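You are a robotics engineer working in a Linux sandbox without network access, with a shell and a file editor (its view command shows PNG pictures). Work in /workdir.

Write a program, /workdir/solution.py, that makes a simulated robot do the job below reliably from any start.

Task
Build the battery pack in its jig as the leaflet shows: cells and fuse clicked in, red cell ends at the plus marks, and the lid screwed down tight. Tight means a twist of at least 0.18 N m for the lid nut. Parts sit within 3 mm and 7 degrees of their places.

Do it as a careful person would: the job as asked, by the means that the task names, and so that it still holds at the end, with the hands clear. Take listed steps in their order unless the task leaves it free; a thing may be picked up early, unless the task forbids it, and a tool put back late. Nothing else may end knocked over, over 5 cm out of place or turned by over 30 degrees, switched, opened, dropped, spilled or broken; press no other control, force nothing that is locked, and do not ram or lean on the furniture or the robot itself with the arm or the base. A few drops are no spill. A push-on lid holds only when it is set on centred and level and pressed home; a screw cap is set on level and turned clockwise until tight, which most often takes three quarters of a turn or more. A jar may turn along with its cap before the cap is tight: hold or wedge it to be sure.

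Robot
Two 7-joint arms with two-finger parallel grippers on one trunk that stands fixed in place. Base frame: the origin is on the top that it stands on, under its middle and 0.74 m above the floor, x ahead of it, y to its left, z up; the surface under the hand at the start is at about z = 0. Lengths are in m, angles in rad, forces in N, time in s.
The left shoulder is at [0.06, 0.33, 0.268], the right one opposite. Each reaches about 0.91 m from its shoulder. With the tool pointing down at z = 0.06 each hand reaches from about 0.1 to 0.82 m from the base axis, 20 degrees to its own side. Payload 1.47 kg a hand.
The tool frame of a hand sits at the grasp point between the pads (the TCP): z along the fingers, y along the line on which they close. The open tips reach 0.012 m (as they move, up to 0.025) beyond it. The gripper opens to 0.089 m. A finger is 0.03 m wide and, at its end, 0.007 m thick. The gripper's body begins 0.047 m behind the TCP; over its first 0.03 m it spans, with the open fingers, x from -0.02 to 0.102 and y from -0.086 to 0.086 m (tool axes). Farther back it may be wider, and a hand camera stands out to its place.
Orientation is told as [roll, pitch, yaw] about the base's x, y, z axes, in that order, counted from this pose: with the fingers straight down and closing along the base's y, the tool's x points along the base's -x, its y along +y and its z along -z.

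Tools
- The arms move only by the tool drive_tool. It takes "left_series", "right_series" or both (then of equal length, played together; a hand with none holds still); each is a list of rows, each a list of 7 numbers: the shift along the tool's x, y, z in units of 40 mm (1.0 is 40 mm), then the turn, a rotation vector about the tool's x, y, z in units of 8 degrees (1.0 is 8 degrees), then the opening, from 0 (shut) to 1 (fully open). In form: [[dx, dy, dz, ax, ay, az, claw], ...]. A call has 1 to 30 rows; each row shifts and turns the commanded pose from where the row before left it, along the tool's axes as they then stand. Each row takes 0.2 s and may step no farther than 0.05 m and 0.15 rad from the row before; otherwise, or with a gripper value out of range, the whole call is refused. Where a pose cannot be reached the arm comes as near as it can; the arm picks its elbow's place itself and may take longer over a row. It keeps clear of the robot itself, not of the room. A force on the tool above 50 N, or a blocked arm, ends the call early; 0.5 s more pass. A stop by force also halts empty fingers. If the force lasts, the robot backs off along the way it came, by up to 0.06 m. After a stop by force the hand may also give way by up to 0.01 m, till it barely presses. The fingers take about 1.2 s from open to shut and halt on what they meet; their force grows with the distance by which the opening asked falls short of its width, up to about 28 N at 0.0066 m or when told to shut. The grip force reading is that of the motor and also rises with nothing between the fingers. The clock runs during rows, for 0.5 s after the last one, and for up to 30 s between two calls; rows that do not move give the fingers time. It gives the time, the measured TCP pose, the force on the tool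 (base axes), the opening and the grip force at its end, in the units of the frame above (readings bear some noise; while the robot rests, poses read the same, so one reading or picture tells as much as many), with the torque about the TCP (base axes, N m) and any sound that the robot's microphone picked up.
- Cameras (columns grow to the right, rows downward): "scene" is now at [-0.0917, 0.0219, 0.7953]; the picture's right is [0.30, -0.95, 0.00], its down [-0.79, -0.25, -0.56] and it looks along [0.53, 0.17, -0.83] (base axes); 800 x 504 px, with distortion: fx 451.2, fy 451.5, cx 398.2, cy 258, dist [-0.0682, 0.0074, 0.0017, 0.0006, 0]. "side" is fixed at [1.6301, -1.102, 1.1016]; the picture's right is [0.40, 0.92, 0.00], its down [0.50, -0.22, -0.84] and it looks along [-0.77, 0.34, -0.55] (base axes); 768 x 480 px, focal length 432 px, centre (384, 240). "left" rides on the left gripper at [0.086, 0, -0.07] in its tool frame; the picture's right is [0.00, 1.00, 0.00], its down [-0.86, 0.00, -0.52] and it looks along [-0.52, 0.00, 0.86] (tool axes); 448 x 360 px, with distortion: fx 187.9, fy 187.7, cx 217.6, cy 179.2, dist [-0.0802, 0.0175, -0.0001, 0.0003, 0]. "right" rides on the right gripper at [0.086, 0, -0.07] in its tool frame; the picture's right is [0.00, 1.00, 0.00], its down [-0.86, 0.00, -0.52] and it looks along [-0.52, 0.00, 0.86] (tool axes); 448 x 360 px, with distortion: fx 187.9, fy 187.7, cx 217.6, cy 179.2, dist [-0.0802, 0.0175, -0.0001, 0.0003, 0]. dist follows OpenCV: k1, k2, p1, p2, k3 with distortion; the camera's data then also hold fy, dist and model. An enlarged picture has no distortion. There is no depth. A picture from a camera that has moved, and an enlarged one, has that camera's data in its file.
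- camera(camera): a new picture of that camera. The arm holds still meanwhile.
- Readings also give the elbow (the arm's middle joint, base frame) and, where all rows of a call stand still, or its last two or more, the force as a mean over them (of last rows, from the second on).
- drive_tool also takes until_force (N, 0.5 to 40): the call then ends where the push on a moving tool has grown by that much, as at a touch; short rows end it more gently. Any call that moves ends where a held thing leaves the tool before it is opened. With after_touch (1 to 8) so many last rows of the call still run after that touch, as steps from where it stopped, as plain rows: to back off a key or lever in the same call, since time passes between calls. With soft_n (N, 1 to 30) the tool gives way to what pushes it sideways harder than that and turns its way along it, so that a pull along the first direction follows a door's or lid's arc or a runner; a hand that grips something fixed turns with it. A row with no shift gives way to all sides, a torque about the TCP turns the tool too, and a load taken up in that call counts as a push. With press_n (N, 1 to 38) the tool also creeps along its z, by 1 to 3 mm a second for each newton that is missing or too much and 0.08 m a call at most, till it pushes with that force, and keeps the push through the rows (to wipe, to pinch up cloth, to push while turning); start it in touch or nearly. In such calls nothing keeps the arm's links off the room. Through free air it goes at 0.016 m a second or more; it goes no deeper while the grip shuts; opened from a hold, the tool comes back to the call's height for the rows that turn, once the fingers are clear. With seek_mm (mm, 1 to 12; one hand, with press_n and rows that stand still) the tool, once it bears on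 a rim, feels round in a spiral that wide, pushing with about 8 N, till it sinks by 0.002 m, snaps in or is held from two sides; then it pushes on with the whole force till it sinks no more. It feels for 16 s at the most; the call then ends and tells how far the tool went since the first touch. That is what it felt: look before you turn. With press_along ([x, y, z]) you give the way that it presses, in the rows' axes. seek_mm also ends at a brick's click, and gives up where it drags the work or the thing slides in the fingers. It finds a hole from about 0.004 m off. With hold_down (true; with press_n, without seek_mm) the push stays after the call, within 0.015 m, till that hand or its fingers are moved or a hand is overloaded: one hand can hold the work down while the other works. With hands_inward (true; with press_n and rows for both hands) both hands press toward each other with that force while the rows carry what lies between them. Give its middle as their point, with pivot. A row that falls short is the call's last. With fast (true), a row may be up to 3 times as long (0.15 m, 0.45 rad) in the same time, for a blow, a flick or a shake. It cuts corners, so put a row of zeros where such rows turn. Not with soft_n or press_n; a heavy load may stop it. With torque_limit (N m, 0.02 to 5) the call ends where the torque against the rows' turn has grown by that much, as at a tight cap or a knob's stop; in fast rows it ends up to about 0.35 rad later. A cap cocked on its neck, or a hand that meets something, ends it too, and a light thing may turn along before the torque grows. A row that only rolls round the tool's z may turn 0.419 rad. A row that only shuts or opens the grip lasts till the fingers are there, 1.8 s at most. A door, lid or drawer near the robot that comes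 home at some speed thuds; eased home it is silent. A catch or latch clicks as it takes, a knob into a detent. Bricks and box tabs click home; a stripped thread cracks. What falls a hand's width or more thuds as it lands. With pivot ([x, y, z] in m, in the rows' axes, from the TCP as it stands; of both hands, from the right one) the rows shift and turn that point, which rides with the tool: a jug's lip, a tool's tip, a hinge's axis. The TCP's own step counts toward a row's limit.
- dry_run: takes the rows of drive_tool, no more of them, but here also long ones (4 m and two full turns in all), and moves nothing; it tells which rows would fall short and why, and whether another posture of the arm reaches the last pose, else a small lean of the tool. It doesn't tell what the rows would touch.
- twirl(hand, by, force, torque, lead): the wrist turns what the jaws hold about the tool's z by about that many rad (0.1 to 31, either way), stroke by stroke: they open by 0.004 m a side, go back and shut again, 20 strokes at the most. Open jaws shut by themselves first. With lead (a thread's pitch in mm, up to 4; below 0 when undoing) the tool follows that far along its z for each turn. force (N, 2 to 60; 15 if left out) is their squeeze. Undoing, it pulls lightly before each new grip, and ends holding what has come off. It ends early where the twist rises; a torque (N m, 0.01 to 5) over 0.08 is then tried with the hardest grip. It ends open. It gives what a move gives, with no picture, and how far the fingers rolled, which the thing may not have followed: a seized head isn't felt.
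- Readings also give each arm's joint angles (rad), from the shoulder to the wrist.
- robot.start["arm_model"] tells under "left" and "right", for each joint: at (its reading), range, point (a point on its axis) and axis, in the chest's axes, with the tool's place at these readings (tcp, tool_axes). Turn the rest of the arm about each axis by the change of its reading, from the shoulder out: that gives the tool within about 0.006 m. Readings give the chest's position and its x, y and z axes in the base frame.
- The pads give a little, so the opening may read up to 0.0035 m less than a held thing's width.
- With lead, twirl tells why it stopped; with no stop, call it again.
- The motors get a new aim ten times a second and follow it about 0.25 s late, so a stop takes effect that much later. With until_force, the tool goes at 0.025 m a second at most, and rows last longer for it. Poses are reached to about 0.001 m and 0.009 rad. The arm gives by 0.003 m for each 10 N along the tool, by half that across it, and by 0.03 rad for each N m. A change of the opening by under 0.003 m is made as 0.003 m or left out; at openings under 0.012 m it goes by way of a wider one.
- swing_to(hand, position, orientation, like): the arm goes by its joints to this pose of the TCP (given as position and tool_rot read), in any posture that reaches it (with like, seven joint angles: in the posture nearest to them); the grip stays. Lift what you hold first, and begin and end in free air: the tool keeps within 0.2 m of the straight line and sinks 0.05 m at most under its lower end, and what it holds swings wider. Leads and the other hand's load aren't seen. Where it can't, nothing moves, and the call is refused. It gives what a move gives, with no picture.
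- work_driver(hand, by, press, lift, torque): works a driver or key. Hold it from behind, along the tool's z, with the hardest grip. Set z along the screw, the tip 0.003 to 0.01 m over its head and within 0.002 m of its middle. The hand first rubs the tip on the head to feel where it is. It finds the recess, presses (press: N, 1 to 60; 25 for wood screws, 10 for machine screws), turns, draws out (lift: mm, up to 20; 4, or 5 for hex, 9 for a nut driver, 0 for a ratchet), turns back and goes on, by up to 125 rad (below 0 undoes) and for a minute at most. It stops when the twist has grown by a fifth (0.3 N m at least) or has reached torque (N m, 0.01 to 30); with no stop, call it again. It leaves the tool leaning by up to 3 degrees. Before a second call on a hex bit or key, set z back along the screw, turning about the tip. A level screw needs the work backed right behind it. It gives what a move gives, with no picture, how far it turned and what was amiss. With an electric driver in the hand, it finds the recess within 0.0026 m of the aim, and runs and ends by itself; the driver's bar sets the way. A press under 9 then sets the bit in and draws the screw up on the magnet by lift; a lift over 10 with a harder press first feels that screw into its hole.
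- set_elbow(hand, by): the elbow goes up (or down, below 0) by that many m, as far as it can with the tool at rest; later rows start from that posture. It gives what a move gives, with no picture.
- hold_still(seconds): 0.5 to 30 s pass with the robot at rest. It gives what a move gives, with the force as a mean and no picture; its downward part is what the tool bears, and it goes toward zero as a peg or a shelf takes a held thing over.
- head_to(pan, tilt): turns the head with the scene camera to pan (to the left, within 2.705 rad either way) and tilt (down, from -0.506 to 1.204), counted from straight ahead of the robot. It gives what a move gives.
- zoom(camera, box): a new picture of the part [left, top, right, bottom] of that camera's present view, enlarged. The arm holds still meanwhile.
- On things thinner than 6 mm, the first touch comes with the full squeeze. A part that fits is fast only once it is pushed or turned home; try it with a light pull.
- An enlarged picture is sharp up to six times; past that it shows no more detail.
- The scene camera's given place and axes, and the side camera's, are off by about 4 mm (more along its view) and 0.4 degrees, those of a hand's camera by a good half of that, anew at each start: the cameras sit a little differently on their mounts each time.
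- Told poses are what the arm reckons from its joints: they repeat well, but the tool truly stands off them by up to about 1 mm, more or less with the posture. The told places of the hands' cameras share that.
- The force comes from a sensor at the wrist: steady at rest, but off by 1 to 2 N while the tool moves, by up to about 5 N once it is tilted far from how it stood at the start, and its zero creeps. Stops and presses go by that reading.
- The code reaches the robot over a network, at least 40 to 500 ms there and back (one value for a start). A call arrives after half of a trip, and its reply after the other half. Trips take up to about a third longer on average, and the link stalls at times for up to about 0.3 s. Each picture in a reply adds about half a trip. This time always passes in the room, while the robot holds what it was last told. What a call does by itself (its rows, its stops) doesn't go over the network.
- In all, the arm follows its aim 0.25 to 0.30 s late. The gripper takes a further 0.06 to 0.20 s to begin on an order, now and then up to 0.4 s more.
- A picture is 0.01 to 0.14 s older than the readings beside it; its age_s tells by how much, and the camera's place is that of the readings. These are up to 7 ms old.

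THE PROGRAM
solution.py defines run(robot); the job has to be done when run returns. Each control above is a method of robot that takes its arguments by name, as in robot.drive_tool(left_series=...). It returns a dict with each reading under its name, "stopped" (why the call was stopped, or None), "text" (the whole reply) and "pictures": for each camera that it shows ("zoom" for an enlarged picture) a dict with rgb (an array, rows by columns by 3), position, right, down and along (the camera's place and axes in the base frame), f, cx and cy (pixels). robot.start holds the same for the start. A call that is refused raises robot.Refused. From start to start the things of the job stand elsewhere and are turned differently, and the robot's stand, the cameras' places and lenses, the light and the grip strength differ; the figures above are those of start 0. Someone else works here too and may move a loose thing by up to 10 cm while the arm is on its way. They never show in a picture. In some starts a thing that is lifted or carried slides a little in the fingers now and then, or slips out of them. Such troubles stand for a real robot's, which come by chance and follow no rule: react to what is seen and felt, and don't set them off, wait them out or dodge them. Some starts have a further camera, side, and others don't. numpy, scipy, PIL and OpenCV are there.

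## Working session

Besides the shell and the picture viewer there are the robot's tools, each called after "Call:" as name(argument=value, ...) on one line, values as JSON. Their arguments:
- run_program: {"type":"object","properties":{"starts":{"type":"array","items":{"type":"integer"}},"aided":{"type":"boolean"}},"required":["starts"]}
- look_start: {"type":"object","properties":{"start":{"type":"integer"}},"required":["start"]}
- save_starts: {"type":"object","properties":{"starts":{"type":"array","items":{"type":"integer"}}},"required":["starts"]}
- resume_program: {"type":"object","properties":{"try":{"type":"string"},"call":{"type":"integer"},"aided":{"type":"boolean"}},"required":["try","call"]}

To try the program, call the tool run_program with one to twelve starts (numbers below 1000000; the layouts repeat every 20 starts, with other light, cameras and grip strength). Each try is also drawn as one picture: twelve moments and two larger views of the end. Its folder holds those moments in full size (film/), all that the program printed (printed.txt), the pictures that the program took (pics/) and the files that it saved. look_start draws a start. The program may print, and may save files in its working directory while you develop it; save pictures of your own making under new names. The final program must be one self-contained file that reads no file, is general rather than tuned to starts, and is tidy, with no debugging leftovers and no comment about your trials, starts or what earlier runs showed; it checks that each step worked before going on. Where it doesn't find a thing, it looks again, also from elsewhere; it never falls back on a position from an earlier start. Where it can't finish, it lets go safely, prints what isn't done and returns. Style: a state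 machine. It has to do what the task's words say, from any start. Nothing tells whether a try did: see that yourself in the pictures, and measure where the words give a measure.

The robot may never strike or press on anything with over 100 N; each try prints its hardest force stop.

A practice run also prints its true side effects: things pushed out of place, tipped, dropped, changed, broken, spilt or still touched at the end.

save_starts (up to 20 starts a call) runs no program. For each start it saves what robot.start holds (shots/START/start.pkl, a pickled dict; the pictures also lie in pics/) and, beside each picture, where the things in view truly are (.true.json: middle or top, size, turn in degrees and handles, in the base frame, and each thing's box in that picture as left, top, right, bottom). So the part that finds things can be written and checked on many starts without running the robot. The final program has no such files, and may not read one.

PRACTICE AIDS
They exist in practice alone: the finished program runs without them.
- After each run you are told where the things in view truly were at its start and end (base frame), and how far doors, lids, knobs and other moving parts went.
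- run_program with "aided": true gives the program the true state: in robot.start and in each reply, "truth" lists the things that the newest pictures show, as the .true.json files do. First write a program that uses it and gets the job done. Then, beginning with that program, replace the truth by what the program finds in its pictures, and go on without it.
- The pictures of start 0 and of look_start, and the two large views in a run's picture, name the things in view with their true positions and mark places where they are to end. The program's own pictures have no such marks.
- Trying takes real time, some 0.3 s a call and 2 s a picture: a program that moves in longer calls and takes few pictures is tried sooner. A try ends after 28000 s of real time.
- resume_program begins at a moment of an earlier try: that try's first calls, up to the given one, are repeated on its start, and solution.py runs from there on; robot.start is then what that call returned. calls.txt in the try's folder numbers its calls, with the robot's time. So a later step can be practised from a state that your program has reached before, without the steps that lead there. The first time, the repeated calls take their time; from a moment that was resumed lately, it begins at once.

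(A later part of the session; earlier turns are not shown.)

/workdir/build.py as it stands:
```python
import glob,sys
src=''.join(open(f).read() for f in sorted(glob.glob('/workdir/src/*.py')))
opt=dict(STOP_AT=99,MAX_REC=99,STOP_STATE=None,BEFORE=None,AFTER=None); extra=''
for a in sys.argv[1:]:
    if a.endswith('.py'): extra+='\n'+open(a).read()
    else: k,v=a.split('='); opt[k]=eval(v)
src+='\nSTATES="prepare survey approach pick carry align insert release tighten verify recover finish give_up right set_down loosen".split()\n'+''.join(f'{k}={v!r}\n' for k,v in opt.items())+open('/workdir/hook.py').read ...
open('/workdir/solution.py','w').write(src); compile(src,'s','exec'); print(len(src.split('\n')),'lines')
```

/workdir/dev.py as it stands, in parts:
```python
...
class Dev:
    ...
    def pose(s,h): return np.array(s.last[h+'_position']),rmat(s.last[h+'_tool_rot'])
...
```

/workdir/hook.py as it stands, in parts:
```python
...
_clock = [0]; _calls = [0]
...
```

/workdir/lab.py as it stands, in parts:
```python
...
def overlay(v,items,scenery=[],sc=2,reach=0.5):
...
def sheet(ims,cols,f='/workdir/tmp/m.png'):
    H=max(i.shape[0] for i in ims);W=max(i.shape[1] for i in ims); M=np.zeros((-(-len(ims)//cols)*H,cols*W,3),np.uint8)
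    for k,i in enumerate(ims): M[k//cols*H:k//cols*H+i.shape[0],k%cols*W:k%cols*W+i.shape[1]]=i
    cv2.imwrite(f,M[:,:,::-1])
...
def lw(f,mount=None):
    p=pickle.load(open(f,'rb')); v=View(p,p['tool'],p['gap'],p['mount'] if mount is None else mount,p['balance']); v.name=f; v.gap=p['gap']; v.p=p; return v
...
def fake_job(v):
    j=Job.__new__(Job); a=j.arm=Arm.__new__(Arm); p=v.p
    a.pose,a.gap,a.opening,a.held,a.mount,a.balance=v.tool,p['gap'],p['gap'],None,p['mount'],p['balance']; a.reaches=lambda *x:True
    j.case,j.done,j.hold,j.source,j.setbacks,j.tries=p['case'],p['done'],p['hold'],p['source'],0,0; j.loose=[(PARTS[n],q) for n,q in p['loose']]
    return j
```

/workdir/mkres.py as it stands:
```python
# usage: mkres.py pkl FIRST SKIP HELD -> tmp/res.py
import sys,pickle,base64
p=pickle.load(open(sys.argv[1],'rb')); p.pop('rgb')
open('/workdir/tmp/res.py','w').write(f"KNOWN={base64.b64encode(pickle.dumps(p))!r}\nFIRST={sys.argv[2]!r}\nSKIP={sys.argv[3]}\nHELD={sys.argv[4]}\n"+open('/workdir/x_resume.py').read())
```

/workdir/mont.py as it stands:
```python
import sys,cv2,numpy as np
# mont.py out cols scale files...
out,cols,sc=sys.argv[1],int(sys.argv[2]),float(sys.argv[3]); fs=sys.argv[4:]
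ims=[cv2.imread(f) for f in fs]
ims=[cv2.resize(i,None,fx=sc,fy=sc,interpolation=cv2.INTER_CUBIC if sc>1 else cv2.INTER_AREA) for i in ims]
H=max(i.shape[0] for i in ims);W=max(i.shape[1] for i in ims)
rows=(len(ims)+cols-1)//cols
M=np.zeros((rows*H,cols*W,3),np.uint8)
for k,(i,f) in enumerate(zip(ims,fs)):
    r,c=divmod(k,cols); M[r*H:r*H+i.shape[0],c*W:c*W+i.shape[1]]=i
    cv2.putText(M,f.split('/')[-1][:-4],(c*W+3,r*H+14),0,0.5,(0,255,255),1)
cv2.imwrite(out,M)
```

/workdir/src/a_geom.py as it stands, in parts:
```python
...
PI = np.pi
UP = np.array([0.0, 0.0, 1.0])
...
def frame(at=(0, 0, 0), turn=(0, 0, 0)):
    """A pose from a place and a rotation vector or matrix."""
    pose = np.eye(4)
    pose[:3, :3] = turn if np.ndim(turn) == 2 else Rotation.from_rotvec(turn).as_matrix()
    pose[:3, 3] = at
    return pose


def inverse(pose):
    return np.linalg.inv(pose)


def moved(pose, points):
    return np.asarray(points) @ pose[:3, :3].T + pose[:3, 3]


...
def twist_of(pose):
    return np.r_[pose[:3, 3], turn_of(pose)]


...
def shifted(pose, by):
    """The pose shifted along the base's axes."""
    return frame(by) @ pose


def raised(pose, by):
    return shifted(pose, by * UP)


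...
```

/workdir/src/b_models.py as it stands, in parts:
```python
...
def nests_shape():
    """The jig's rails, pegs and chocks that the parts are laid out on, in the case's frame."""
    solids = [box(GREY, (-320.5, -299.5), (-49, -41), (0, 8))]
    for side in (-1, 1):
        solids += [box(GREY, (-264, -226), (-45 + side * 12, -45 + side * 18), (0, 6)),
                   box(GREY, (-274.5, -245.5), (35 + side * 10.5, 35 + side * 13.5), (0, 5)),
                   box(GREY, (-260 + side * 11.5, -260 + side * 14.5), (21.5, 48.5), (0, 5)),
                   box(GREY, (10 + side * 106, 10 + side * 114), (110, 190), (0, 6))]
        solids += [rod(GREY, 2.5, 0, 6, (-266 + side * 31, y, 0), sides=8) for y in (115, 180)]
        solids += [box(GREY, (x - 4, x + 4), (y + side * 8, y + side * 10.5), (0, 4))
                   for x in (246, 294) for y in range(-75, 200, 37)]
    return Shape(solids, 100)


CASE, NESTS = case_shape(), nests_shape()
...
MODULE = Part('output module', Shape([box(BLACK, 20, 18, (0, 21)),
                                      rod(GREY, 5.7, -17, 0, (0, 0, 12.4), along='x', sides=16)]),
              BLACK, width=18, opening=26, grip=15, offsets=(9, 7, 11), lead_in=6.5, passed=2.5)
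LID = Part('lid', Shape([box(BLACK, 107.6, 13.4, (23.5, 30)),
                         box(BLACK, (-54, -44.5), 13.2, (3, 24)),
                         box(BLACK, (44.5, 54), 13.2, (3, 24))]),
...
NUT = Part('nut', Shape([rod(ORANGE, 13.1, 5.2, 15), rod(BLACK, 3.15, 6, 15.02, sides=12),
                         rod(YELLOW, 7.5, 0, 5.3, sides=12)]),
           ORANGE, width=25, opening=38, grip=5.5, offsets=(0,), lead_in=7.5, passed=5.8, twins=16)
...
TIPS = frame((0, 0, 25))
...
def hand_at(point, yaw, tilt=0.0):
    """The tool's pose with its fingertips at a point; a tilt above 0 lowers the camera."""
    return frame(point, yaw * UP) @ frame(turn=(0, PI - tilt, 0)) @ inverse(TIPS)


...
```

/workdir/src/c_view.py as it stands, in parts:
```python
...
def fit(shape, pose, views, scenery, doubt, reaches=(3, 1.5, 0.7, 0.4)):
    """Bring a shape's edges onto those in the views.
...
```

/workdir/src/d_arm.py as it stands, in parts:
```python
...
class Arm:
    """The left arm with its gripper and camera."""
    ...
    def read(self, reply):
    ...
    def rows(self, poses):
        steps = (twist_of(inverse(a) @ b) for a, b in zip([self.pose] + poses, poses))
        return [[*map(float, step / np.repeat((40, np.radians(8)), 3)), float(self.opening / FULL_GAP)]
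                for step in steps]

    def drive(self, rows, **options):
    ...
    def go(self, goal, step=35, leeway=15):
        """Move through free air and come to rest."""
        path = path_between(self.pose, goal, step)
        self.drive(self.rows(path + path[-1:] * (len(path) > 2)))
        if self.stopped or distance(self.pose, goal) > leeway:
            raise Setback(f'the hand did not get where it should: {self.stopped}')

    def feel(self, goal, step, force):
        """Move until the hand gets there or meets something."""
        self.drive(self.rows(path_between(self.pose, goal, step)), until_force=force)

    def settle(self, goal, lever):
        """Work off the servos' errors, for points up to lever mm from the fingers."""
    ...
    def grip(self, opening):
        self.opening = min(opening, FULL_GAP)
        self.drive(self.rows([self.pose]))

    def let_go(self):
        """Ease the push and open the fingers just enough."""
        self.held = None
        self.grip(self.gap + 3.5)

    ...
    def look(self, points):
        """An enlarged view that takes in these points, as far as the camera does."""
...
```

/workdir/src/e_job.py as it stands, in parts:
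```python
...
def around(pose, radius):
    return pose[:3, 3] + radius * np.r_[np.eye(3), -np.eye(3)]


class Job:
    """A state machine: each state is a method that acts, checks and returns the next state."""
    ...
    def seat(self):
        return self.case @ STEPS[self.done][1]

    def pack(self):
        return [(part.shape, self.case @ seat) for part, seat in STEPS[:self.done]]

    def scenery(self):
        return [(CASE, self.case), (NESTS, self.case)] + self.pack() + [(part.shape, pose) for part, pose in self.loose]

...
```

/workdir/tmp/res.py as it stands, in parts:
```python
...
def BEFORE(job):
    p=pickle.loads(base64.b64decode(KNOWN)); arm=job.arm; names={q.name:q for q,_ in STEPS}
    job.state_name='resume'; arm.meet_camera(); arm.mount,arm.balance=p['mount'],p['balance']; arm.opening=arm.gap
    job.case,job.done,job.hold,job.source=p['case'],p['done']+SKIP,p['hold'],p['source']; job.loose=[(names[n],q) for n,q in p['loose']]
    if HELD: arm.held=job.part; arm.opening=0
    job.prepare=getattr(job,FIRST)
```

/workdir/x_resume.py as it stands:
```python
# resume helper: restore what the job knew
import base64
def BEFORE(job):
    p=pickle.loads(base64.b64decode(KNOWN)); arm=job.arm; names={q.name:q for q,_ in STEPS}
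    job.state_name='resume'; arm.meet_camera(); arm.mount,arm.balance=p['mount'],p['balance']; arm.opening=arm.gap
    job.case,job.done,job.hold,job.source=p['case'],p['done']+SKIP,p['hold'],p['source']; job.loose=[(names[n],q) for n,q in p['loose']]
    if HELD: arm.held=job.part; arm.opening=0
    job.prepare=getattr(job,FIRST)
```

View /workdir/tmp/m.png

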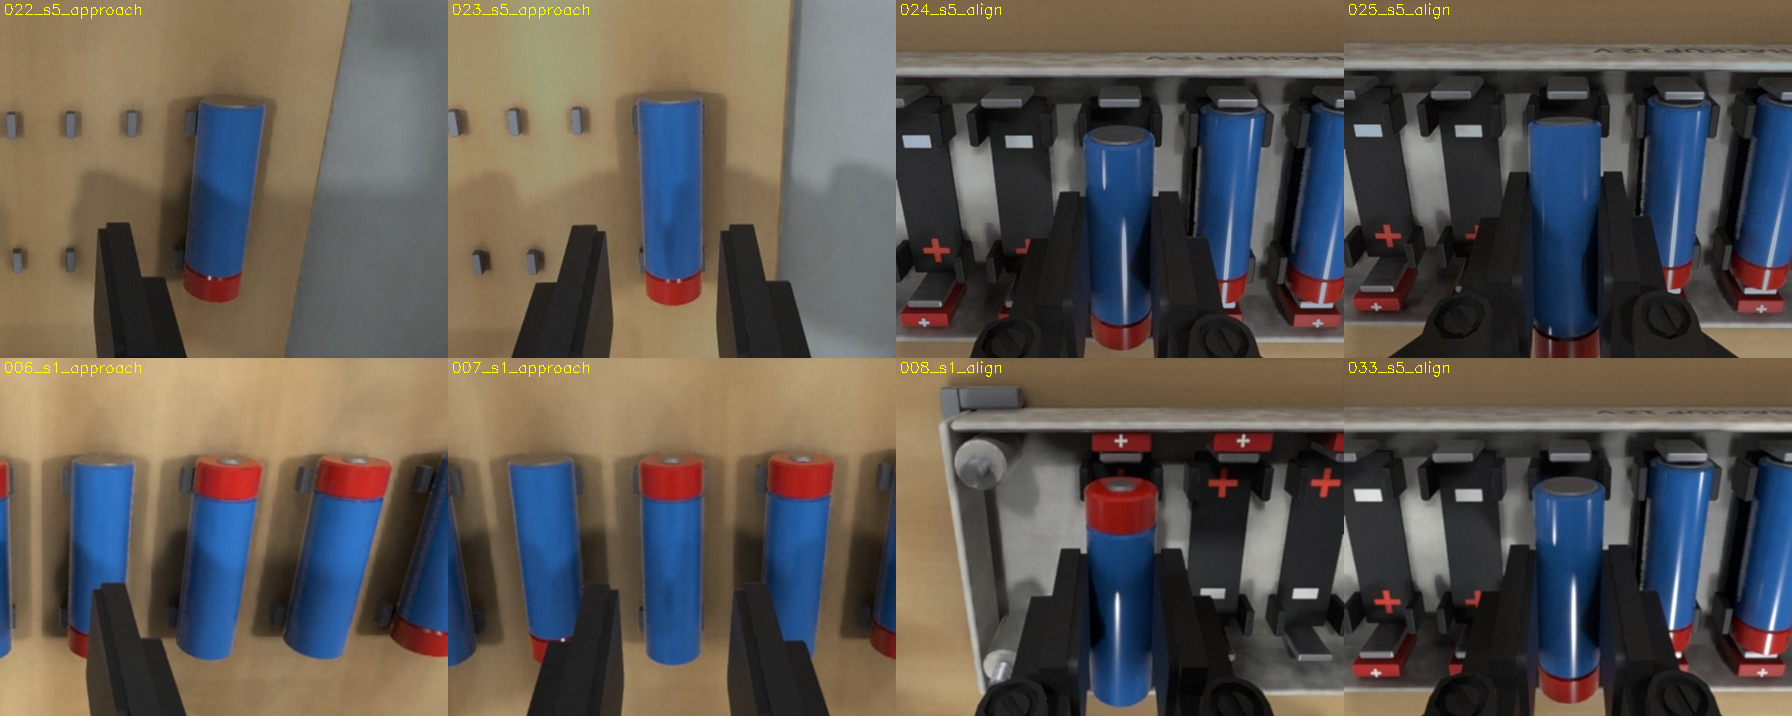

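```bash
cd /workdir; cat > x_ins.py <<'E'
_read=Arm.read
def _r(self,reply):
    _read(self,reply); self.f=np.array(reply['left_force']); self.t=np.array(reply['left_torque']); self.reply=reply
Arm.read=_r
def show(job,aim,tag=''):
    arm=job.arm; print(tag,((arm.pose@TIPS)[:3,3]-aim).round(1),arm.f.round(1),(arm.t*1000).round(),round(arm.gap,1),'SNAP' if arm.snapped else '',arm.stopped[:30])
def truth(job):
    r=job.robot.camera(camera='left'); t=r['truth']; t=t['things'] if isinstance(t,dict) else t
    for q in t:
        if 'cell' in q['name'] and np.hypot(q['centre'][0]*1000-job.seat[0,3],q['centre'][1]*1000-job.seat[1,3])<14: print('   truth',q['centre'],q['yaw'],q['tilt'],q['foot_top_z'])
def insert(self):
    arm,part=self.arm,self.part; aim=(self.home@TIPS)[:3,3]; idle=arm.push; truth(self)
    arm.feel(frame(arm.pose[:3,3]-(arm.pose[2,3]-self.home[2,3]-9)*UP,arm.pose[:3,:3]),1.2,4.5)
    for k in range(20):
        off,push=(arm.pose@TIPS)[:3,3]-aim,arm.push-idle; show(self,aim)
        if arm.snapped or push>LIMIT: break
        arm.go(shifted(arm.pose,-1.8*UP-0.4*off*(1,1,0)*(push<2)),1)
    truth(self)
    if arm.snapped: return
    arm.go(raised(arm.pose,0.5*(push-2))); show(self,aim,'eased')
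    arm.let_go(); show(self,aim,'open'); truth(self)
    arm.go(raised(arm.pose,30),5); arm.grip(0)
    top=self.seat@hand_at((0,0,9),PI if (inverse(self.seat)@arm.pose)[0,0]>0 else 0); aim=(top@TIPS)[:3,3]
    arm.settle(raised(top,12),10); arm.feel(raised(top,7),1.2,4.5)
    for k in range(25):
        show(self,aim,'top')
        if arm.snapped or arm.push-idle>40: break
        arm.go(raised(arm.pose,-1.8),1)
    arm.go(raised(arm.pose,30),5); truth(self)
Job.insert=insert
LIMIT=14
E
python3 mkres.py runs/022_start5/out/024_s5_align.pkl align 0 1; python3 build.py MAX_REC=0 tmp/res.py x_ins.py
```

```text
1181 lines
```

Call:
resume_program(try="022_start5", call=186, aided=true)

```text
start 5: the program ran to its end; ended at 303 s after 37 calls; force stops 0; side effects: none; picture: runs/023_start5/film.png
truly, at the start (base frame, m): protection board middle [0.232, 0.105, 0.023], turned -180.0 degrees; output module middle [0.213, 0.185, 0.019], turned -180.0 degrees; battery case lid middle [0.487, 0.3, 0.031], turned -180.0 degrees; pack cell middle [0.747, 0.335, 0.017], turned -90.0 degrees; pack cell middle [0.747, 0.298, 0.017], turned 90.0 degrees; pack cell middle [0.747, 0.261, 0.017], turned 90.0 degrees; pack cell middle [0.747, 0.224, 0.017], turned -90.0 degrees; pack cell middle [0.747, 0.187, 0.017], turned 90.0 degrees; pack cell middle [0.747, 0.15, 0.017], turned -90.0 degrees; pack cell middle [0.747, 0.113, 0.017], turned -90.0 degrees; pack cell middle [0.747, 0.076, 0.017], turned 90.0 degrees; pack fuse middle [0.167, 0.105, 0.02], turned -180.0 degrees; lid nut middle [0.242, 0.33, 0.016], turned -180.0 degrees; lid nut middle [0.18, 0.33, 0.016], turned -180.0 degrees; lid nut middle [0.242, 0.265, 0.016], turned -180.0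 degrees; lid nut middle [0.18, 0.265, 0.016], turned -180.0 degrees
truly, at the end (base frame, m): protection board middle [0.232, 0.105, 0.023], turned -180.0 degrees; output module middle [0.214, 0.185, 0.019], turned -180.0 degrees; battery case lid middle [0.487, 0.3, 0.031], turned -180.0 degrees; pack cell middle [0.747, 0.335, 0.017], turned -90.0 degrees; pack cell middle [0.747, 0.298, 0.017], turned 90.0 degrees; pack cell middle [0.747, 0.261, 0.017], turned 90.0 degrees; pack cell middle [0.517, 0.149, 0.024], turned -180.0 degrees; pack cell middle [0.55, 0.149, 0.024], turned -180.0 degrees; pack cell middle [0.616, 0.149, 0.024], turned 180.0 degrees; pack cell middle [0.583, 0.149, 0.023], turned -179.0 degrees; pack cell middle [0.484, 0.149, 0.03], turned -179.0 degrees; pack fuse middle [0.167, 0.105, 0.02], turned -180.0 degrees; lid nut middle [0.242, 0.33, 0.016], turned -180.0 degrees; lid nut middle [0.18, 0.33, 0.016], turned -180.0 degrees; lid nut middle [0.242, 0.265, 0.016], turned -180.0 degrees; lid nut middle [0.18, 0.265, 0.016], turned -180.0 degrees
   truth [0.484, 0.149, 0.041] -180.0 2 [0.031, 0.051]
 [-0.2 -0.3  9.5] [-0.1  0.   1. ] [ 50. -40.  20.] 18.3  
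 [-0.1 -0.4  7.6] [0.  0.  0.9] [40.  0. 10.] 18.3  
 [0.1 0.1 5.9] [-0.2  0.9  2.4] [120. -10.  20.] 18.3  
 [0.2 0.2 5.8] [-1.3  1.4  5.5] [150.  60.  40.] 18.3  
 [0.2 0.1 5.8] [-3.6  2.3 10.4] [210.  80.  20.] 18.3  
 [0.2 0.1 5.7] [-5.6  3.2 15. ] [250. 150.  10.] 18.3  
   truth [0.484, 0.149, 0.03] -179.0 14 [0.013, 0.048]
eased [-0.   0.   5.8] [ 0.7  0.1 -0.8] [ 90. -10.   0.] 18.3  
open [-0.   0.   6.1] [ 0.  -0.3  0.1] [50.  0. 20.] 21.9  
   truth [0.483, 0.15, 0.031] -179.0 14 [0.014, 0.048]
top [-0.4 -0.1 10.7] [ 0.3 -0.3  0.6] [70. 90.  0.] 0.0  stopped in row 5 (left hand): 
top [ 0.7 -0.2 10.6] [-0.5  0.2  4.4] [ 50. 120. -20.] 0.0  
top [ 1.  -0.2 10.6] [-0.1  1.   6. ] [ 50.  90. -10.] 0.0  
top [ 1.5 -0.4 10.7] [-0.6  1.7  9.7] [-20. 150. -10.] 0.0  
top [ 1.5 -0.3 10.6] [-1.7  2.1 13.6] [-80. 160. -40.] 0.0  
top [ 3.2 -0.6 10.6] [-1.   2.6 16.4] [-90. 140. -40.] 0.0  
top [ 3.9 -0.3 10.5] [-1.9  3.6 18.9] [-120.  190.  -30.] 0.0  
top [ 3.9 -0.4 10.4] [-2.4  3.8 21.9] [-220.  210.  -20.] 0.0  
top [ 4.8 -0.5 10. ] [-2.8  4.9 25.4] [-230.  220.  -10.] 0.0  
top [ 4.8 -0.4  9.9] [-5.   6.1 30.1] [-310.  300.  -40.] 0.0  
top [ 4.9 -0.4  9.9] [-6.   6.4 32.2] [-280.  320.  -70.] 0.0  
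top [ 4.9 -0.5  9.8] [-7.9  7.6 36.6] [-370.  410.  -70.] 0.0  
top [ 5.  -0.5  9.7] [-9.9  8.5 41.1] [-410.  490.  -80.] 0.0  
step 5: the hand did not get where it should: 
dev stop
clock 303.1 calls 37 pictures 1
```

```bash
cd /workdir; sed -n '/approach step 11/,$p' runs/022_start2/log.txt | grep -v "spot 7" | head -48 | cut -c1-130| sed 's/ gap.*//';  ls runs/022_start2/out/*s1[123]*.jpg | grep -v survey| xargs -n1 basename | tr '\n' ' '; echo; sed -n '/approach step 11/,$p' runs/022_start6/log.txt | grep -E "spot 2|^\[|picked|held|  in|case|stands|twirl" | head -46 | cut -c1-130| sed 's/ gap.*//'; ls runs/022_start6/out/*s1[123]*.jpg | grep -v survey| xargs -n1 basename | tr '\n' ' '
```

```text
[approach step 11 t=569 call 448]
  spot 2 score 0.68 share 0.65 at [217.2 184.3   8.5] [-0.  0. -0.]
  picked [-0.4 -0.3  0.5]
  held [-1.7 -0.  -1.  -5.1 -2.2] share 0.68
  case [ 0.  -0.  -0.5 -0.9] share 0.84
  blocked 5.2:1 5.2:7 [0.3 0. ]
  held [-0.1  0.1 -0.1  0.7 -0.7] share 0.71
  case [-0.2 -0.1  0.1 -1.2] share 0.91
  blocked 5.1:0 5.1:6 [ 0.7 -0.5]
  held [0.1 0.1 0.1 0.2 1.3] share 0.70
  case [ 0.1 -0.   0.1 -0.2] share 0.86
  blocked 5.1:1 5.0:6 [ 0.3 -0.5]
  held [-0.1  0.  -0.1  0.2  0.1] share 0.65
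  case [ 0.1 -0.  -0.1  0.8] share 0.84
  in 2.9:-1 2.2:1 0.4:1 -1.0:2 -1.1:8 [-0.7  0.2] False
  case [-0.1  0.2 -0.1  2.1] share 0.73
  stands [ 0.  -0.2 -0.4] share 0.73
step 11 output module done
[approach step 12 t=642 call 521]
  spot 2 score 0.89 share 0.69 at [487.3 299.4  14.2] [ -0.  -0. 180.]
  picked [-0.1 -0.4  0.1]
  !! carry Setback('the lid slipped out of the fingers') call 542 [484. 232.  96.]
[recover step 12 t=664 call 542]
[survey step 12 t=667 call 545]
  spot 3 score 0.90 share 0.41 at [478.  150.2   8.5] [-0. -0. -0.]
  spot 2 score 0.69 share 0.63 at [487.9 295.9  10.5] [ -0.  -0. 180.]
[approach step 12 t=682 call 558]
  spot 2 score 0.91 share 0.75 at [487.3 293.3  13.3] [ 0.  0. -0.]
  picked [ 0.2 -0.6  0.7]
  held [-0.5  0.  -0.9  1.5 -7.2] share 0.77
  case [ 0.3 -1.3  0.1 -0.1] share 0.53
  in 5.3:-0 3.5:0 1.2:0 -0.4:0 -2.3:-0 -3.3:1 -3.3:6 [ 0.2 -0.5] False
  case [ 0.1 -0.2  0.3 -0.4] share 0.58
  stands [-0.  -0.4 -5.8] share 0.90
step 12 lid done
[approach step 13 t=756 call 598]
  picked [ 0.2 -0.   0.9]
  held [-1.3 -0.  -0.5 -3.3  0.1] share 0.66
  case [ 0.4 -0.2 -0.4 -0.5] share 0.52
  in 5.5:0 5.4:3 5.2:6 [ 1.6 -0.7] False
  !! insert Setback('the hand did not get where it should: stopped in row 1 (left hand): the force on the tool passed its limit at
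[recover step 13 t=785 call 623]
[survey step 13 t=804 call 638]
  spot 3 score 0.29 share 0.32 at [479.2 150.7   8.5] [-0. -0. -0.]
  spot 3 score 0.26 share 0.32 at [479.1 150.7   8.3] [-0. -0. -0.]
  case [0.6 2.1 0.5 0.3] share 0.19
  !! survey Setback('the case is not where it was') call 651 [170. 148. 234.]
[recover step 13 t=819 call 651]
054_s11_approach.jpg 055_s11_approach.jpg 056_s11_align.jpg 057_s11_align.jpg 058_s11_align.jpg 059_s11_align.jpg 060_s11_verify.jpg 061_s12_approach.jpg 062_s12_approach.jpg 069_s12_approach.jpg 070_s12_approach.jpg 071_s12_align.jpg 072_s12_verify.jpg 073_s13_approach.jpg 074_s13_approach.jpg 075_s13_align.jpg 
[approach step 11 t=478 call 396]
  spot 2 score 0.37 share 0.29 at [672.2 111.   -0. ] [ 0. -0. 37.]
  spot 2 score 0.35 share 0.27 at [678.1 113.9   1.8] [ 0.  0. 85.]
  spot 2 score 0.32 share 0.27 at [664.1 109.5  -0. ] [  -0.    0. -175.]
  spot 2 score 0.27 share 0.28 at [673.6 111.4   1.8] [ 0.  0. 35.]
  spot 2 score 0.26 share 0.46 at [675.6 112.1  -1.5] [  3.  -8. 176.]
  spot 2 score 0.24 share 0.25 at [669.6 108.1  -6.7] [ -0.  -0. -23.]
  spot 2 score 0.23 share 0.31 at [678.4 111.3   1.5] [ -0.   0. 177.]
[recover step 11 t=483 call 401]
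[survey step 11 t=488 call 404]
  spot 2 score 0.92 share 0.57 at [487.4 299.7  15.2] [   0.    0. -180.]
  spot 2 score 0.77 share 0.28 at [634.2 116.2  17.2] [  -0.   -0. -179.]
[approach step 11 t=503 call 417]
  spot 2 score 0.31 share 0.27 at [635.7 108.9  11.4] [   0.   -0. -162.]
  spot 2 score 0.31 share 0.17 at [632.4 109.    9. ] [   0.   -0. -169.]
  spot 2 score 0.29 share 0.25 at [638.2 113.4   4.6] [-0. -0. 33.]
  spot 2 score 0.29 share 0.00 at [6.264e+02 1.119e+02 5.000e-01] [ -0.  -0. 166.]
  spot 2 score 0.27 share 0.11 at [654.8 126.6  24.3] [  -0.    0. -136.]
  spot 2 score 0.17 share 0.09 at [642.9 114.5  15.2] [ -0.   0. 114.]
[recover step 11 t=539 call 422]
[survey step 11 t=544 call 425]
  spot 2 score 0.97 share 0.64 at [488.  299.7  14.6] [ -0.  -0. 180.]
  spot 2 score 0.76 share 0.58 at [216.8 186.1   8.3] [ 0. -0.  1.]
[approach step 11 t=557 call 438]
  spot 2 score 0.67 share 0.66 at [218.  185.6   9.9] [0. 0. 2.]
  picked [ 0.6  0.  -0. ]
  held [ -1.6  -0.1  -1.  -10.8  -1.1] share 0.68
  case [ 0.8 -0.5 -0.3 -0.8] share 0.82
  in 2.5:0 1.2:1 -0.1:2 -0.1:7 [-1.  -0.4] False
  case [-0.2 -0.4  0.   0.6] share 0.68
  stands [ 1.3 -0.5  1. ] share 0.63
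[approach step 12 t=624 call 471]
  spot 2 score 0.92 share 0.75 at [487.1 299.3  13.8] [  0.  -0. 180.]
  picked [-0.1 -0.1 -1.5]
  held [ -0.3  -0.2  -0.2 -10.9  -1.3] share 0.73
  case [-0.5  0.2 -0.3 -2.8] share 0.56
  in 2.5:0 0.8:-0 -0.7:1 -2.3:3 -2.6:6 [ 0.7 -0.5] False
  case [-0.  -0.   0.4  0.6] share 0.62
  stands [ 0.5  0.3 -3.8] share 0.92
[approach step 13 t=662 call 507]
  picked [ 0.6 -0.8  0.1]
  held [-0.5 -0.1 -0.1  3.2 -0. ] share 0.66
  case [ 1.8  0.1  0.9 -1. ] share 0.50
  in 5.5:-1 5.2:3 5.2:10 [ 0.2 -0.4] False
  case [-0.4 -0.1 -0.2  1.1] share 0.43
  stands [-0.6  0.1  6.8] share 0.08
047_s11_approach.jpg 048_s11_approach.jpg 055_s11_approach.jpg 056_s11_approach.jpg 063_s11_approach.jpg 064_s11_approach.jpg 065_s11_align.jpg 066_s11_verify.jpg 067_s12_approach.jpg 068_s12_approach.jpg 069_s12_align.jpg 070_s12_verify.jpg 071_s13_approach.jpg 072_s13_approach.jpg 073_s13_align.jpg 074_s13_tighten.jpg 081_s13_approach.jpg 082_s13_approach.jpg 083_s13_align.jpg 084_s13_align.jpg 085_s13_tighten.jpg 092_s13_approach.jpg 093_s13_approach.jpg 094_s13_align.jpg 095_s13_align.jpg 096_s13_align.jpg 097_s13_tighten.jpg 
```

```bash
cd /workdir; python3 mont.py tmp/m.png 4 1.0 runs/022_start2/out/0{56,75}*.jpg runs/022_start6/out/0{73,74,83,85,94,97}*.jpg runs/022_start3/out/0{17,18}*.jpg runs/022_start1/out/*s13_{align,tighten}.jpg; sed -n 608,626p runs/022_start2/calls.txt | tr '\n' ';'
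```

```text
608 765.8 s drive_tool;609 766.7 s drive_tool;610 768.7 s drive_tool;611 770.2 s drive_tool;612 771.8 s drive_tool;613 773.7 s drive_tool;614 775.4 s drive_tool;615 777.0 s drive_tool;616 777.1 s zoom;617 778.1 s drive_tool;618 778.9 s drive_tool;619 779.8 s drive_tool;620 781.3 s drive_tool;621 782.3 s drive_tool;622 783.4 s drive_tool;623 784.7 s drive_tool;624 786.2 s drive_tool;625 787.8 s drive_tool;626 790.7 s drive_tool;
```

View /workdir/tmp/m.png

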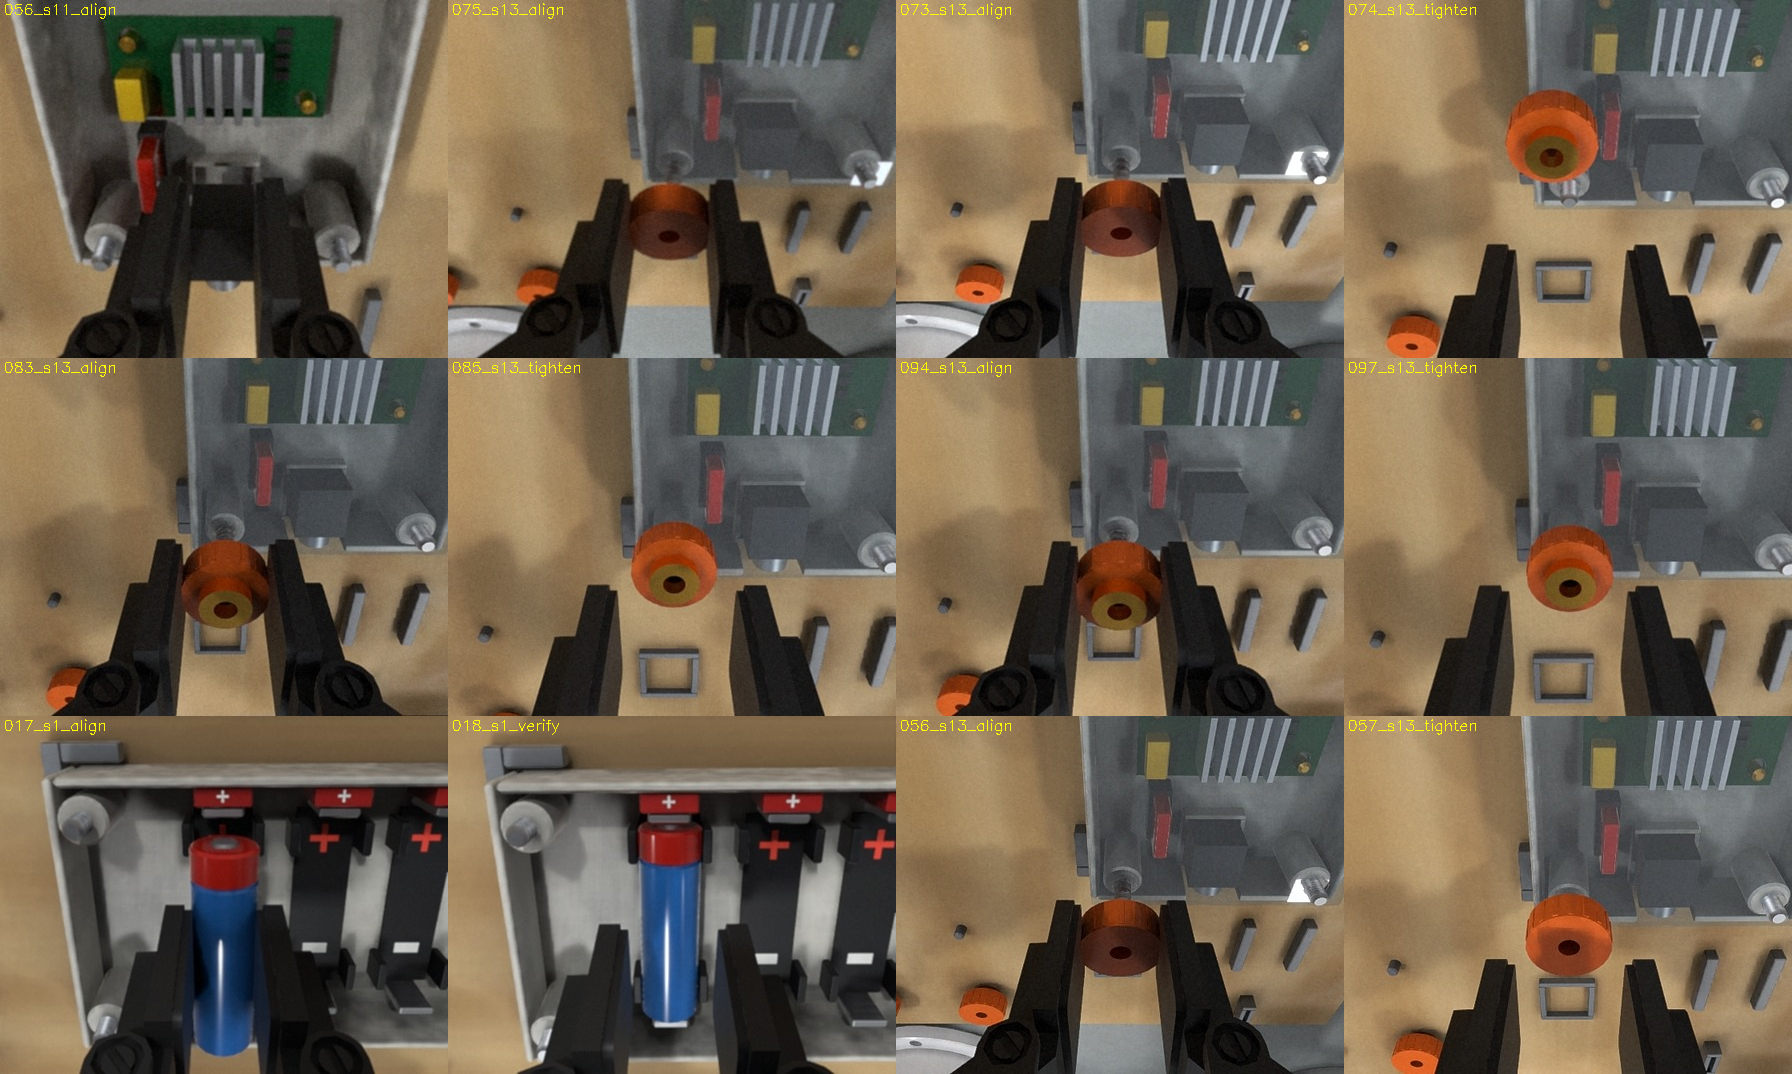

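```bash
cd /workdir; grep zoom runs/022_start6/calls.txt | sed -n '62,75p' | tr '\n' ';'; cat > x_seek.py <<'E'
_read=Arm.read
def _r(self,reply):
    _read(self,reply); self.f=np.array(reply['left_force']); self.t=np.array(reply['left_torque']); self.reply=reply
Arm.read=_r
def insert(self):
    arm,part=self.arm,self.part; aim=(self.home@TIPS)[:3,3]; rest=lambda:((arm.pose@TIPS)[:3,3]-aim).round(1)
    for dx,dy in OFFS:
        start=shifted(self.home,(dx,dy,part.lead_in+2.5)); arm.go(start,3); arm.settle(start,part.size); f0=arm.f
        arm.feel(raised(start,-part.lead_in-6),1.2,3.5); a=rest(); t0=_clock[0]
        arm.drive(arm.rows([arm.pose]*2),press_n=PRESS,seek_mm=4,press_along=(-arm.pose[2,:3]).tolist())
        print((dx,dy),a,'->',rest(),(arm.f-f0).round(1),round(_clock[0]-t0,1),arm.stopped[:200],[l for l in arm.reply['text'].split('\n') if not l.startswith(('left_','right_','clock','chest','head p','stopped'))])
        arm.go(raised(arm.pose,5+part.lead_in+2.5-rest()[2]),2)
        held=arm.pose@self.hold; view=arm.look(np.r_[around(self.seat,60),moved(held,part.shape.corners)])
        pose,share=fit(part.shape,held,[view],self.scenery(),(3,.3,1,.003,.15,.003),(5,3,1.5,.7,.5))
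        print('     in hand',(twist_of(inverse(held)@pose)*(1,1,1,1e3,1e3,1e3)).round(1)[[0,1,2,4]],round(share,2))
Job.insert=insert
E
echo "OFFS=[(0,0),(-1.5,0),(0,2),(1.5,0),(-3,-1)]; PRESS=6" > tmp/o.py
python3 mkres.py runs/022_start6/out/073_s13_align.pkl align 0 1; python3 build.py MAX_REC=0 tmp/res.py x_seek.py tmp/o.py
```

```text
436 555.8 s zoom;438 557.4 s zoom;441 591.5 s zoom;443 592.7 s zoom;455 607.1 s zoom;471 623.6 s zoom;474 625.9 s zoom;476 627.1 s zoom;492 645.7 s zoom;507 662.4 s zoom;510 665.0 s zoom;512 666.2 s zoom;530 686.8 s zoom;545 701.5 s zoom;1168 lines
```

Call:
resume_program(try="022_start6", call=529)

```text
start 6: the program ran to its end; ended at 785 s after 46 calls; force stops 0; side effects: bp nut2 is still touched; picture: runs/024_start6/film.png
truly, at the start (base frame, m): protection board middle [0.232, 0.105, 0.023], turned 180.0 degrees; output module middle [0.213, 0.185, 0.019], turned -180.0 degrees; battery case lid middle [0.487, 0.3, 0.031], turned -180.0 degrees; pack cell middle [0.747, 0.334, 0.017], turned -90.0 degrees; pack cell middle [0.747, 0.297, 0.017], turned 90.0 degrees; pack cell middle [0.747, 0.26, 0.017], turned 90.0 degrees; pack cell middle [0.747, 0.223, 0.017], turned -90.0 degrees; pack cell middle [0.747, 0.186, 0.017], turned 90.0 degrees; pack cell middle [0.747, 0.149, 0.017], turned -90.0 degrees; pack cell middle [0.747, 0.112, 0.017], turned -90.0 degrees; pack cell middle [0.747, 0.075, 0.017], turned 90.0 degrees; lid nut middle [0.242, 0.33, 0.016], turned -180.0 degrees; lid nut middle [0.18, 0.33, 0.016], turned -180.0 degrees; lid nut middle [0.242, 0.265, 0.016], turned -180.0 degrees; lid nut middle [0.18, 0.265, 0.016], turned -180.0 degrees; battery pack leaflet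 middle [0.445, -0.105, 0.133], turned -173.0 degrees
truly, at the end (base frame, m): protection board middle [0.348, 0.15, 0.024], turned -179.0 degrees; output module middle [0.302, 0.15, 0.023], turned -180.0 degrees; battery case lid middle [0.477, 0.15, 0.05], turned -180.0 degrees; pack cell middle [0.383, 0.151, 0.024], turned 180.0 degrees; pack cell middle [0.416, 0.15, 0.023], turned 180.0 degrees; pack cell middle [0.449, 0.15, 0.023], turned -180.0 degrees; pack cell middle [0.515, 0.15, 0.023], turned 180.0 degrees; pack cell middle [0.581, 0.15, 0.024], turned -180.0 degrees; pack cell middle [0.614, 0.15, 0.023], turned 180.0 degrees; pack cell middle [0.548, 0.15, 0.023], turned 180.0 degrees; pack cell middle [0.482, 0.15, 0.024], turned 180.0 degrees; pack fuse middle [0.32, 0.172, 0.025], turned 180.0 degrees; lid nut middle [0.242, 0.33, 0.016], turned 180.0 degrees; lid nut middle [0.18, 0.33, 0.016], turned 180.0 degrees; lid nut middle [0.3, 0.185, 0.062], turned 157.0 degrees; lid nut middle [0.18, 0.265, 0.016], turned 180.0 degrees
(0, 0) [0.4 0.2 5.1] -> [-2.8 -0.6  2.8] [0.8 0.7 0.1] 9.3 stopped in row 2 (left hand): it sank and bears again, or is held from two sides; the commanded pose is now the measured one ["left joints allow a turn about the tool's z of: [4.363, -2.443]", 'the left tool went since the first touch: [-0.0033, -0.0007, -0.0024]']
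     in hand [-0.4 -0.  -0.1  7.9] 0.66
(-1.5, 0) [-1.2  0.1  5.1] -> [-2.9  0.2  2.9] [ 0.4 -1.7  0.8] 7.2 stopped in row 2 (left hand): it sank and bears again, or is held from two sides; the commanded pose is now the measured one ["left joints allow a turn about the tool's z of: [4.363, -2.618]", 'the left tool went since the first touch: [-0.0023, 0.0004, -0.0022]']
     in hand [-0.4  0.  -0.1 14.1] 0.65
(0, 2) [-0.3  2.   5.2] -> [-3.  -0.3  2.7] [ 0.2 -0.6  0.6] 11.2 stopped in row 2 (left hand): it sank and bears again, or is held from two sides; the commanded pose is now the measured one ["left joints allow a turn about the tool's z of: [4.363, -2.618]", 'the left tool went since the first touch: [-0.0029, -0.0021, -0.0025]']
     in hand [-0.6 -0.  -0.1  9.4] 0.66
(1.5, 0) [ 2.  -0.4  4.7] -> [12.4 -2.9 -1.4] [-0.5  1.6  5. ] 17.3  ["left joints allow a turn about the tool's z of: [4.363, -2.618]", 'the left tool went since the first touch: [0.0108, -0.0027, -0.0063]']
     in hand [-0.5 -0.   0.2 13.8] 0.62
(-3, -1) [-2.3 -1.2  4.6] -> [-3.   0.9  2.5] [ 0.2 -1.4  0.5] 6.9 stopped in row 2 (left hand): it sank and bears again, or is held from two sides; the commanded pose is now the measured one ["left joints allow a turn about the tool's z of: [4.363, -2.618]", 'the left tool went since the first touch: [-0.0015, 0.0027, -0.0022]']
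     in hand [-0.8 -0.   0.  24.5] 0.65
clock 784.3 calls 46 pictures 6
```

```bash
cd /workdir; cat > t22.py <<'E'
from lab import *
ims=[]
for f in ('runs/022_start6/out/073_s13_align.pkl','runs/022_start2/out/075_s13_align.pkl'):
    v=lw(f); j=fake_job(v); held=v.tool@j.hold
    pose,sh=fit(NUT.shape,held,[v],j.scenery(),(1.5,0.2,0.5,0.003,0.008,0.003),(3,1.5,0.7,0.5))
    case,s2=fit(CASE,j.case,[v],j.pack()+[(NUT.shape,pose)],(2,2,2,1e-4,1e-4,0.004),(4,2,1,0.5))
    print(j.case[:3,3],case[:3,3],held[:3,3],pose[:3,3],sh,s2)
    ims.append(overlay(v,[(CASE,case),(NUT.shape,pose)],j.pack()+[(NUT.shape,pose)])[:560,200:])
sheet(ims,2)
E
python3 t22.py
```

```text
[477.28 148.72   8.85] [479.08 148.8    9.78] [300.97 183.7   50.35] [300.5  183.59  50.29] 0.6619718309859155 0.5
[478.34 148.76   8.88] [478.7  148.55   8.51] [301.88 184.07  50.39] [300.59 184.04  49.86] 0.6575342465753424 0.5222222222222223
```

View /workdir/tmp/m.png

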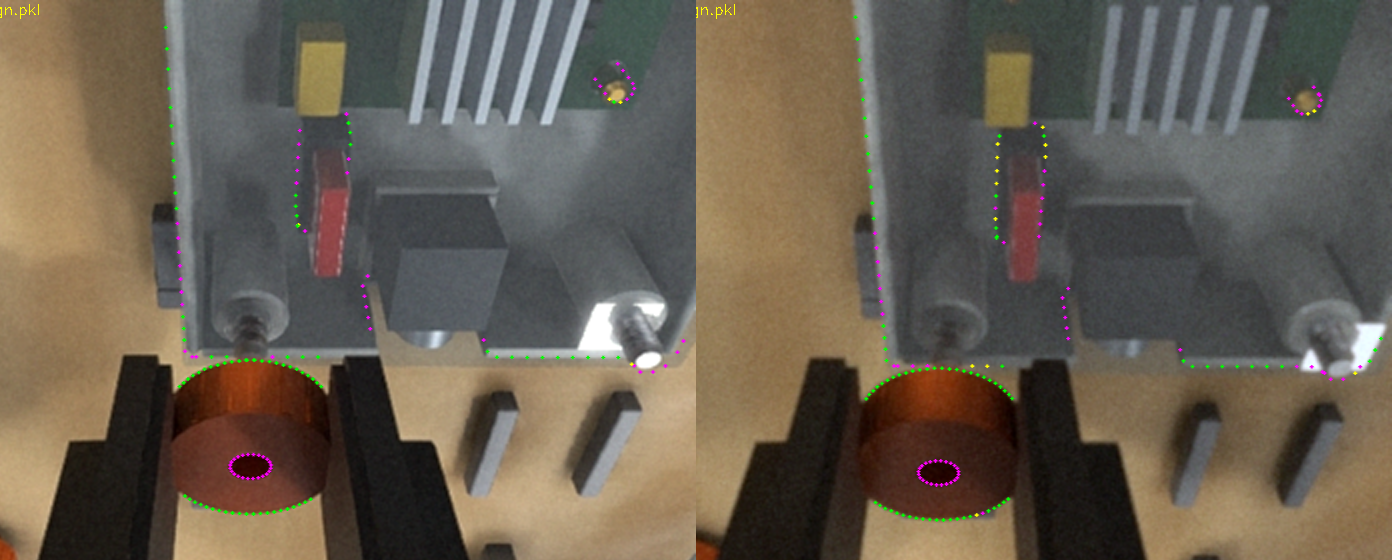

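```bash
cd /workdir; python3 - <<'E'
s=open('src/b_models.py').read()
s=s.replace("(23.5, 30))","(21.5, 28))").replace("13.2, (3, 24))","13.2, (3, 22))").replace("(110, 190), (0, 6))","(110, 190), (0, 7.5))")
open('src/b_models.py','w').write(s)
E
grep "approach step 9" runs/022_start6/log.txt; ls runs/022_start6/out/*s8_verify.pkl
cat > x_seek.py <<'E'
_read=Arm.read
def _r(self,reply):
    _read(self,reply); self.f=np.array(reply['left_force']); self.t=np.array(reply['left_torque']); self.reply=reply
Arm.read=_r
def insert(self):
    arm,part=self.arm,self.part; aim=(self.home@TIPS)[:3,3]; rest=lambda:((arm.pose@TIPS)[:3,3]-aim).round(1)
    print(part.name)
    for k,(dx,dy) in enumerate(OFFS[part.name]):
        if k:
            arm.go(raised(arm.pose,5+part.lead_in+2.5-rest()[2]),2)
            held=arm.pose@self.hold; view=arm.look(np.r_[around(self.seat,60),moved(held,part.shape.corners)])
            pose,share=fit(part.shape,held,[view],self.scenery(),(3,.3,.5,.003,.15,.003),(5,3,1.5,.7,.5))
            print('     in hand',(twist_of(inverse(held)@pose)*(1,1,1,1e3,1e3,1e3)).round(1)[[0,1,2,4]],round(share,2))
        start=shifted(self.home,(dx,dy,part.lead_in+2.5)); arm.go(start,3); arm.settle(start,part.size); f0=arm.f
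        arm.feel(raised(start,-part.lead_in-7),1.2,3.5); a=rest(); t0=_clock[0]
        arm.drive(arm.rows([arm.pose]*2),press_n=28 if part.clicks else 6,seek_mm=4,press_along=(-arm.pose[2,:3]).tolist())
        print((dx,dy),a,'->',rest(),(arm.f-f0).round(1),round(_clock[0]-t0,1),arm.stopped[29:110],arm.snapped)
    return self.release
Job.insert=insert
E
echo "OFFS={'protection board':[(0,0),(2,0),(0,-2),(-2,1),(0,0)],'fuse':[(1.5,1.0)],'output module':[(0,0),(2,0),(0,-2),(-2,1),(0,0)],'lid':[(0,0),(2,0),(0,-2),(-2,1),(0,0)]}" > tmp/o.py
python3 mkres.py runs/022_start6/out/*s8_verify.pkl verify 0 0; python3 - <<'E'
s=open('/workdir/tmp/res.py').read()
s+="\n_b=BEFORE\ndef BEFORE(job):\n    _b(job); job.loose=[(p,q) for p,q in job.loose if p is not MODULE]+[(MODULE,frame((217.2,185.2,8.3)))]\n"
open('/workdir/tmp/res.py','w').write(s)
E
python3 build.py MAX_REC=0 STOP_AT=12 tmp/res.py x_seek.py tmp/o.py
```

```text
[approach step 9 t=398 call 323]
runs/022_start6/out/038_s8_verify.pkl
1175 lines
```

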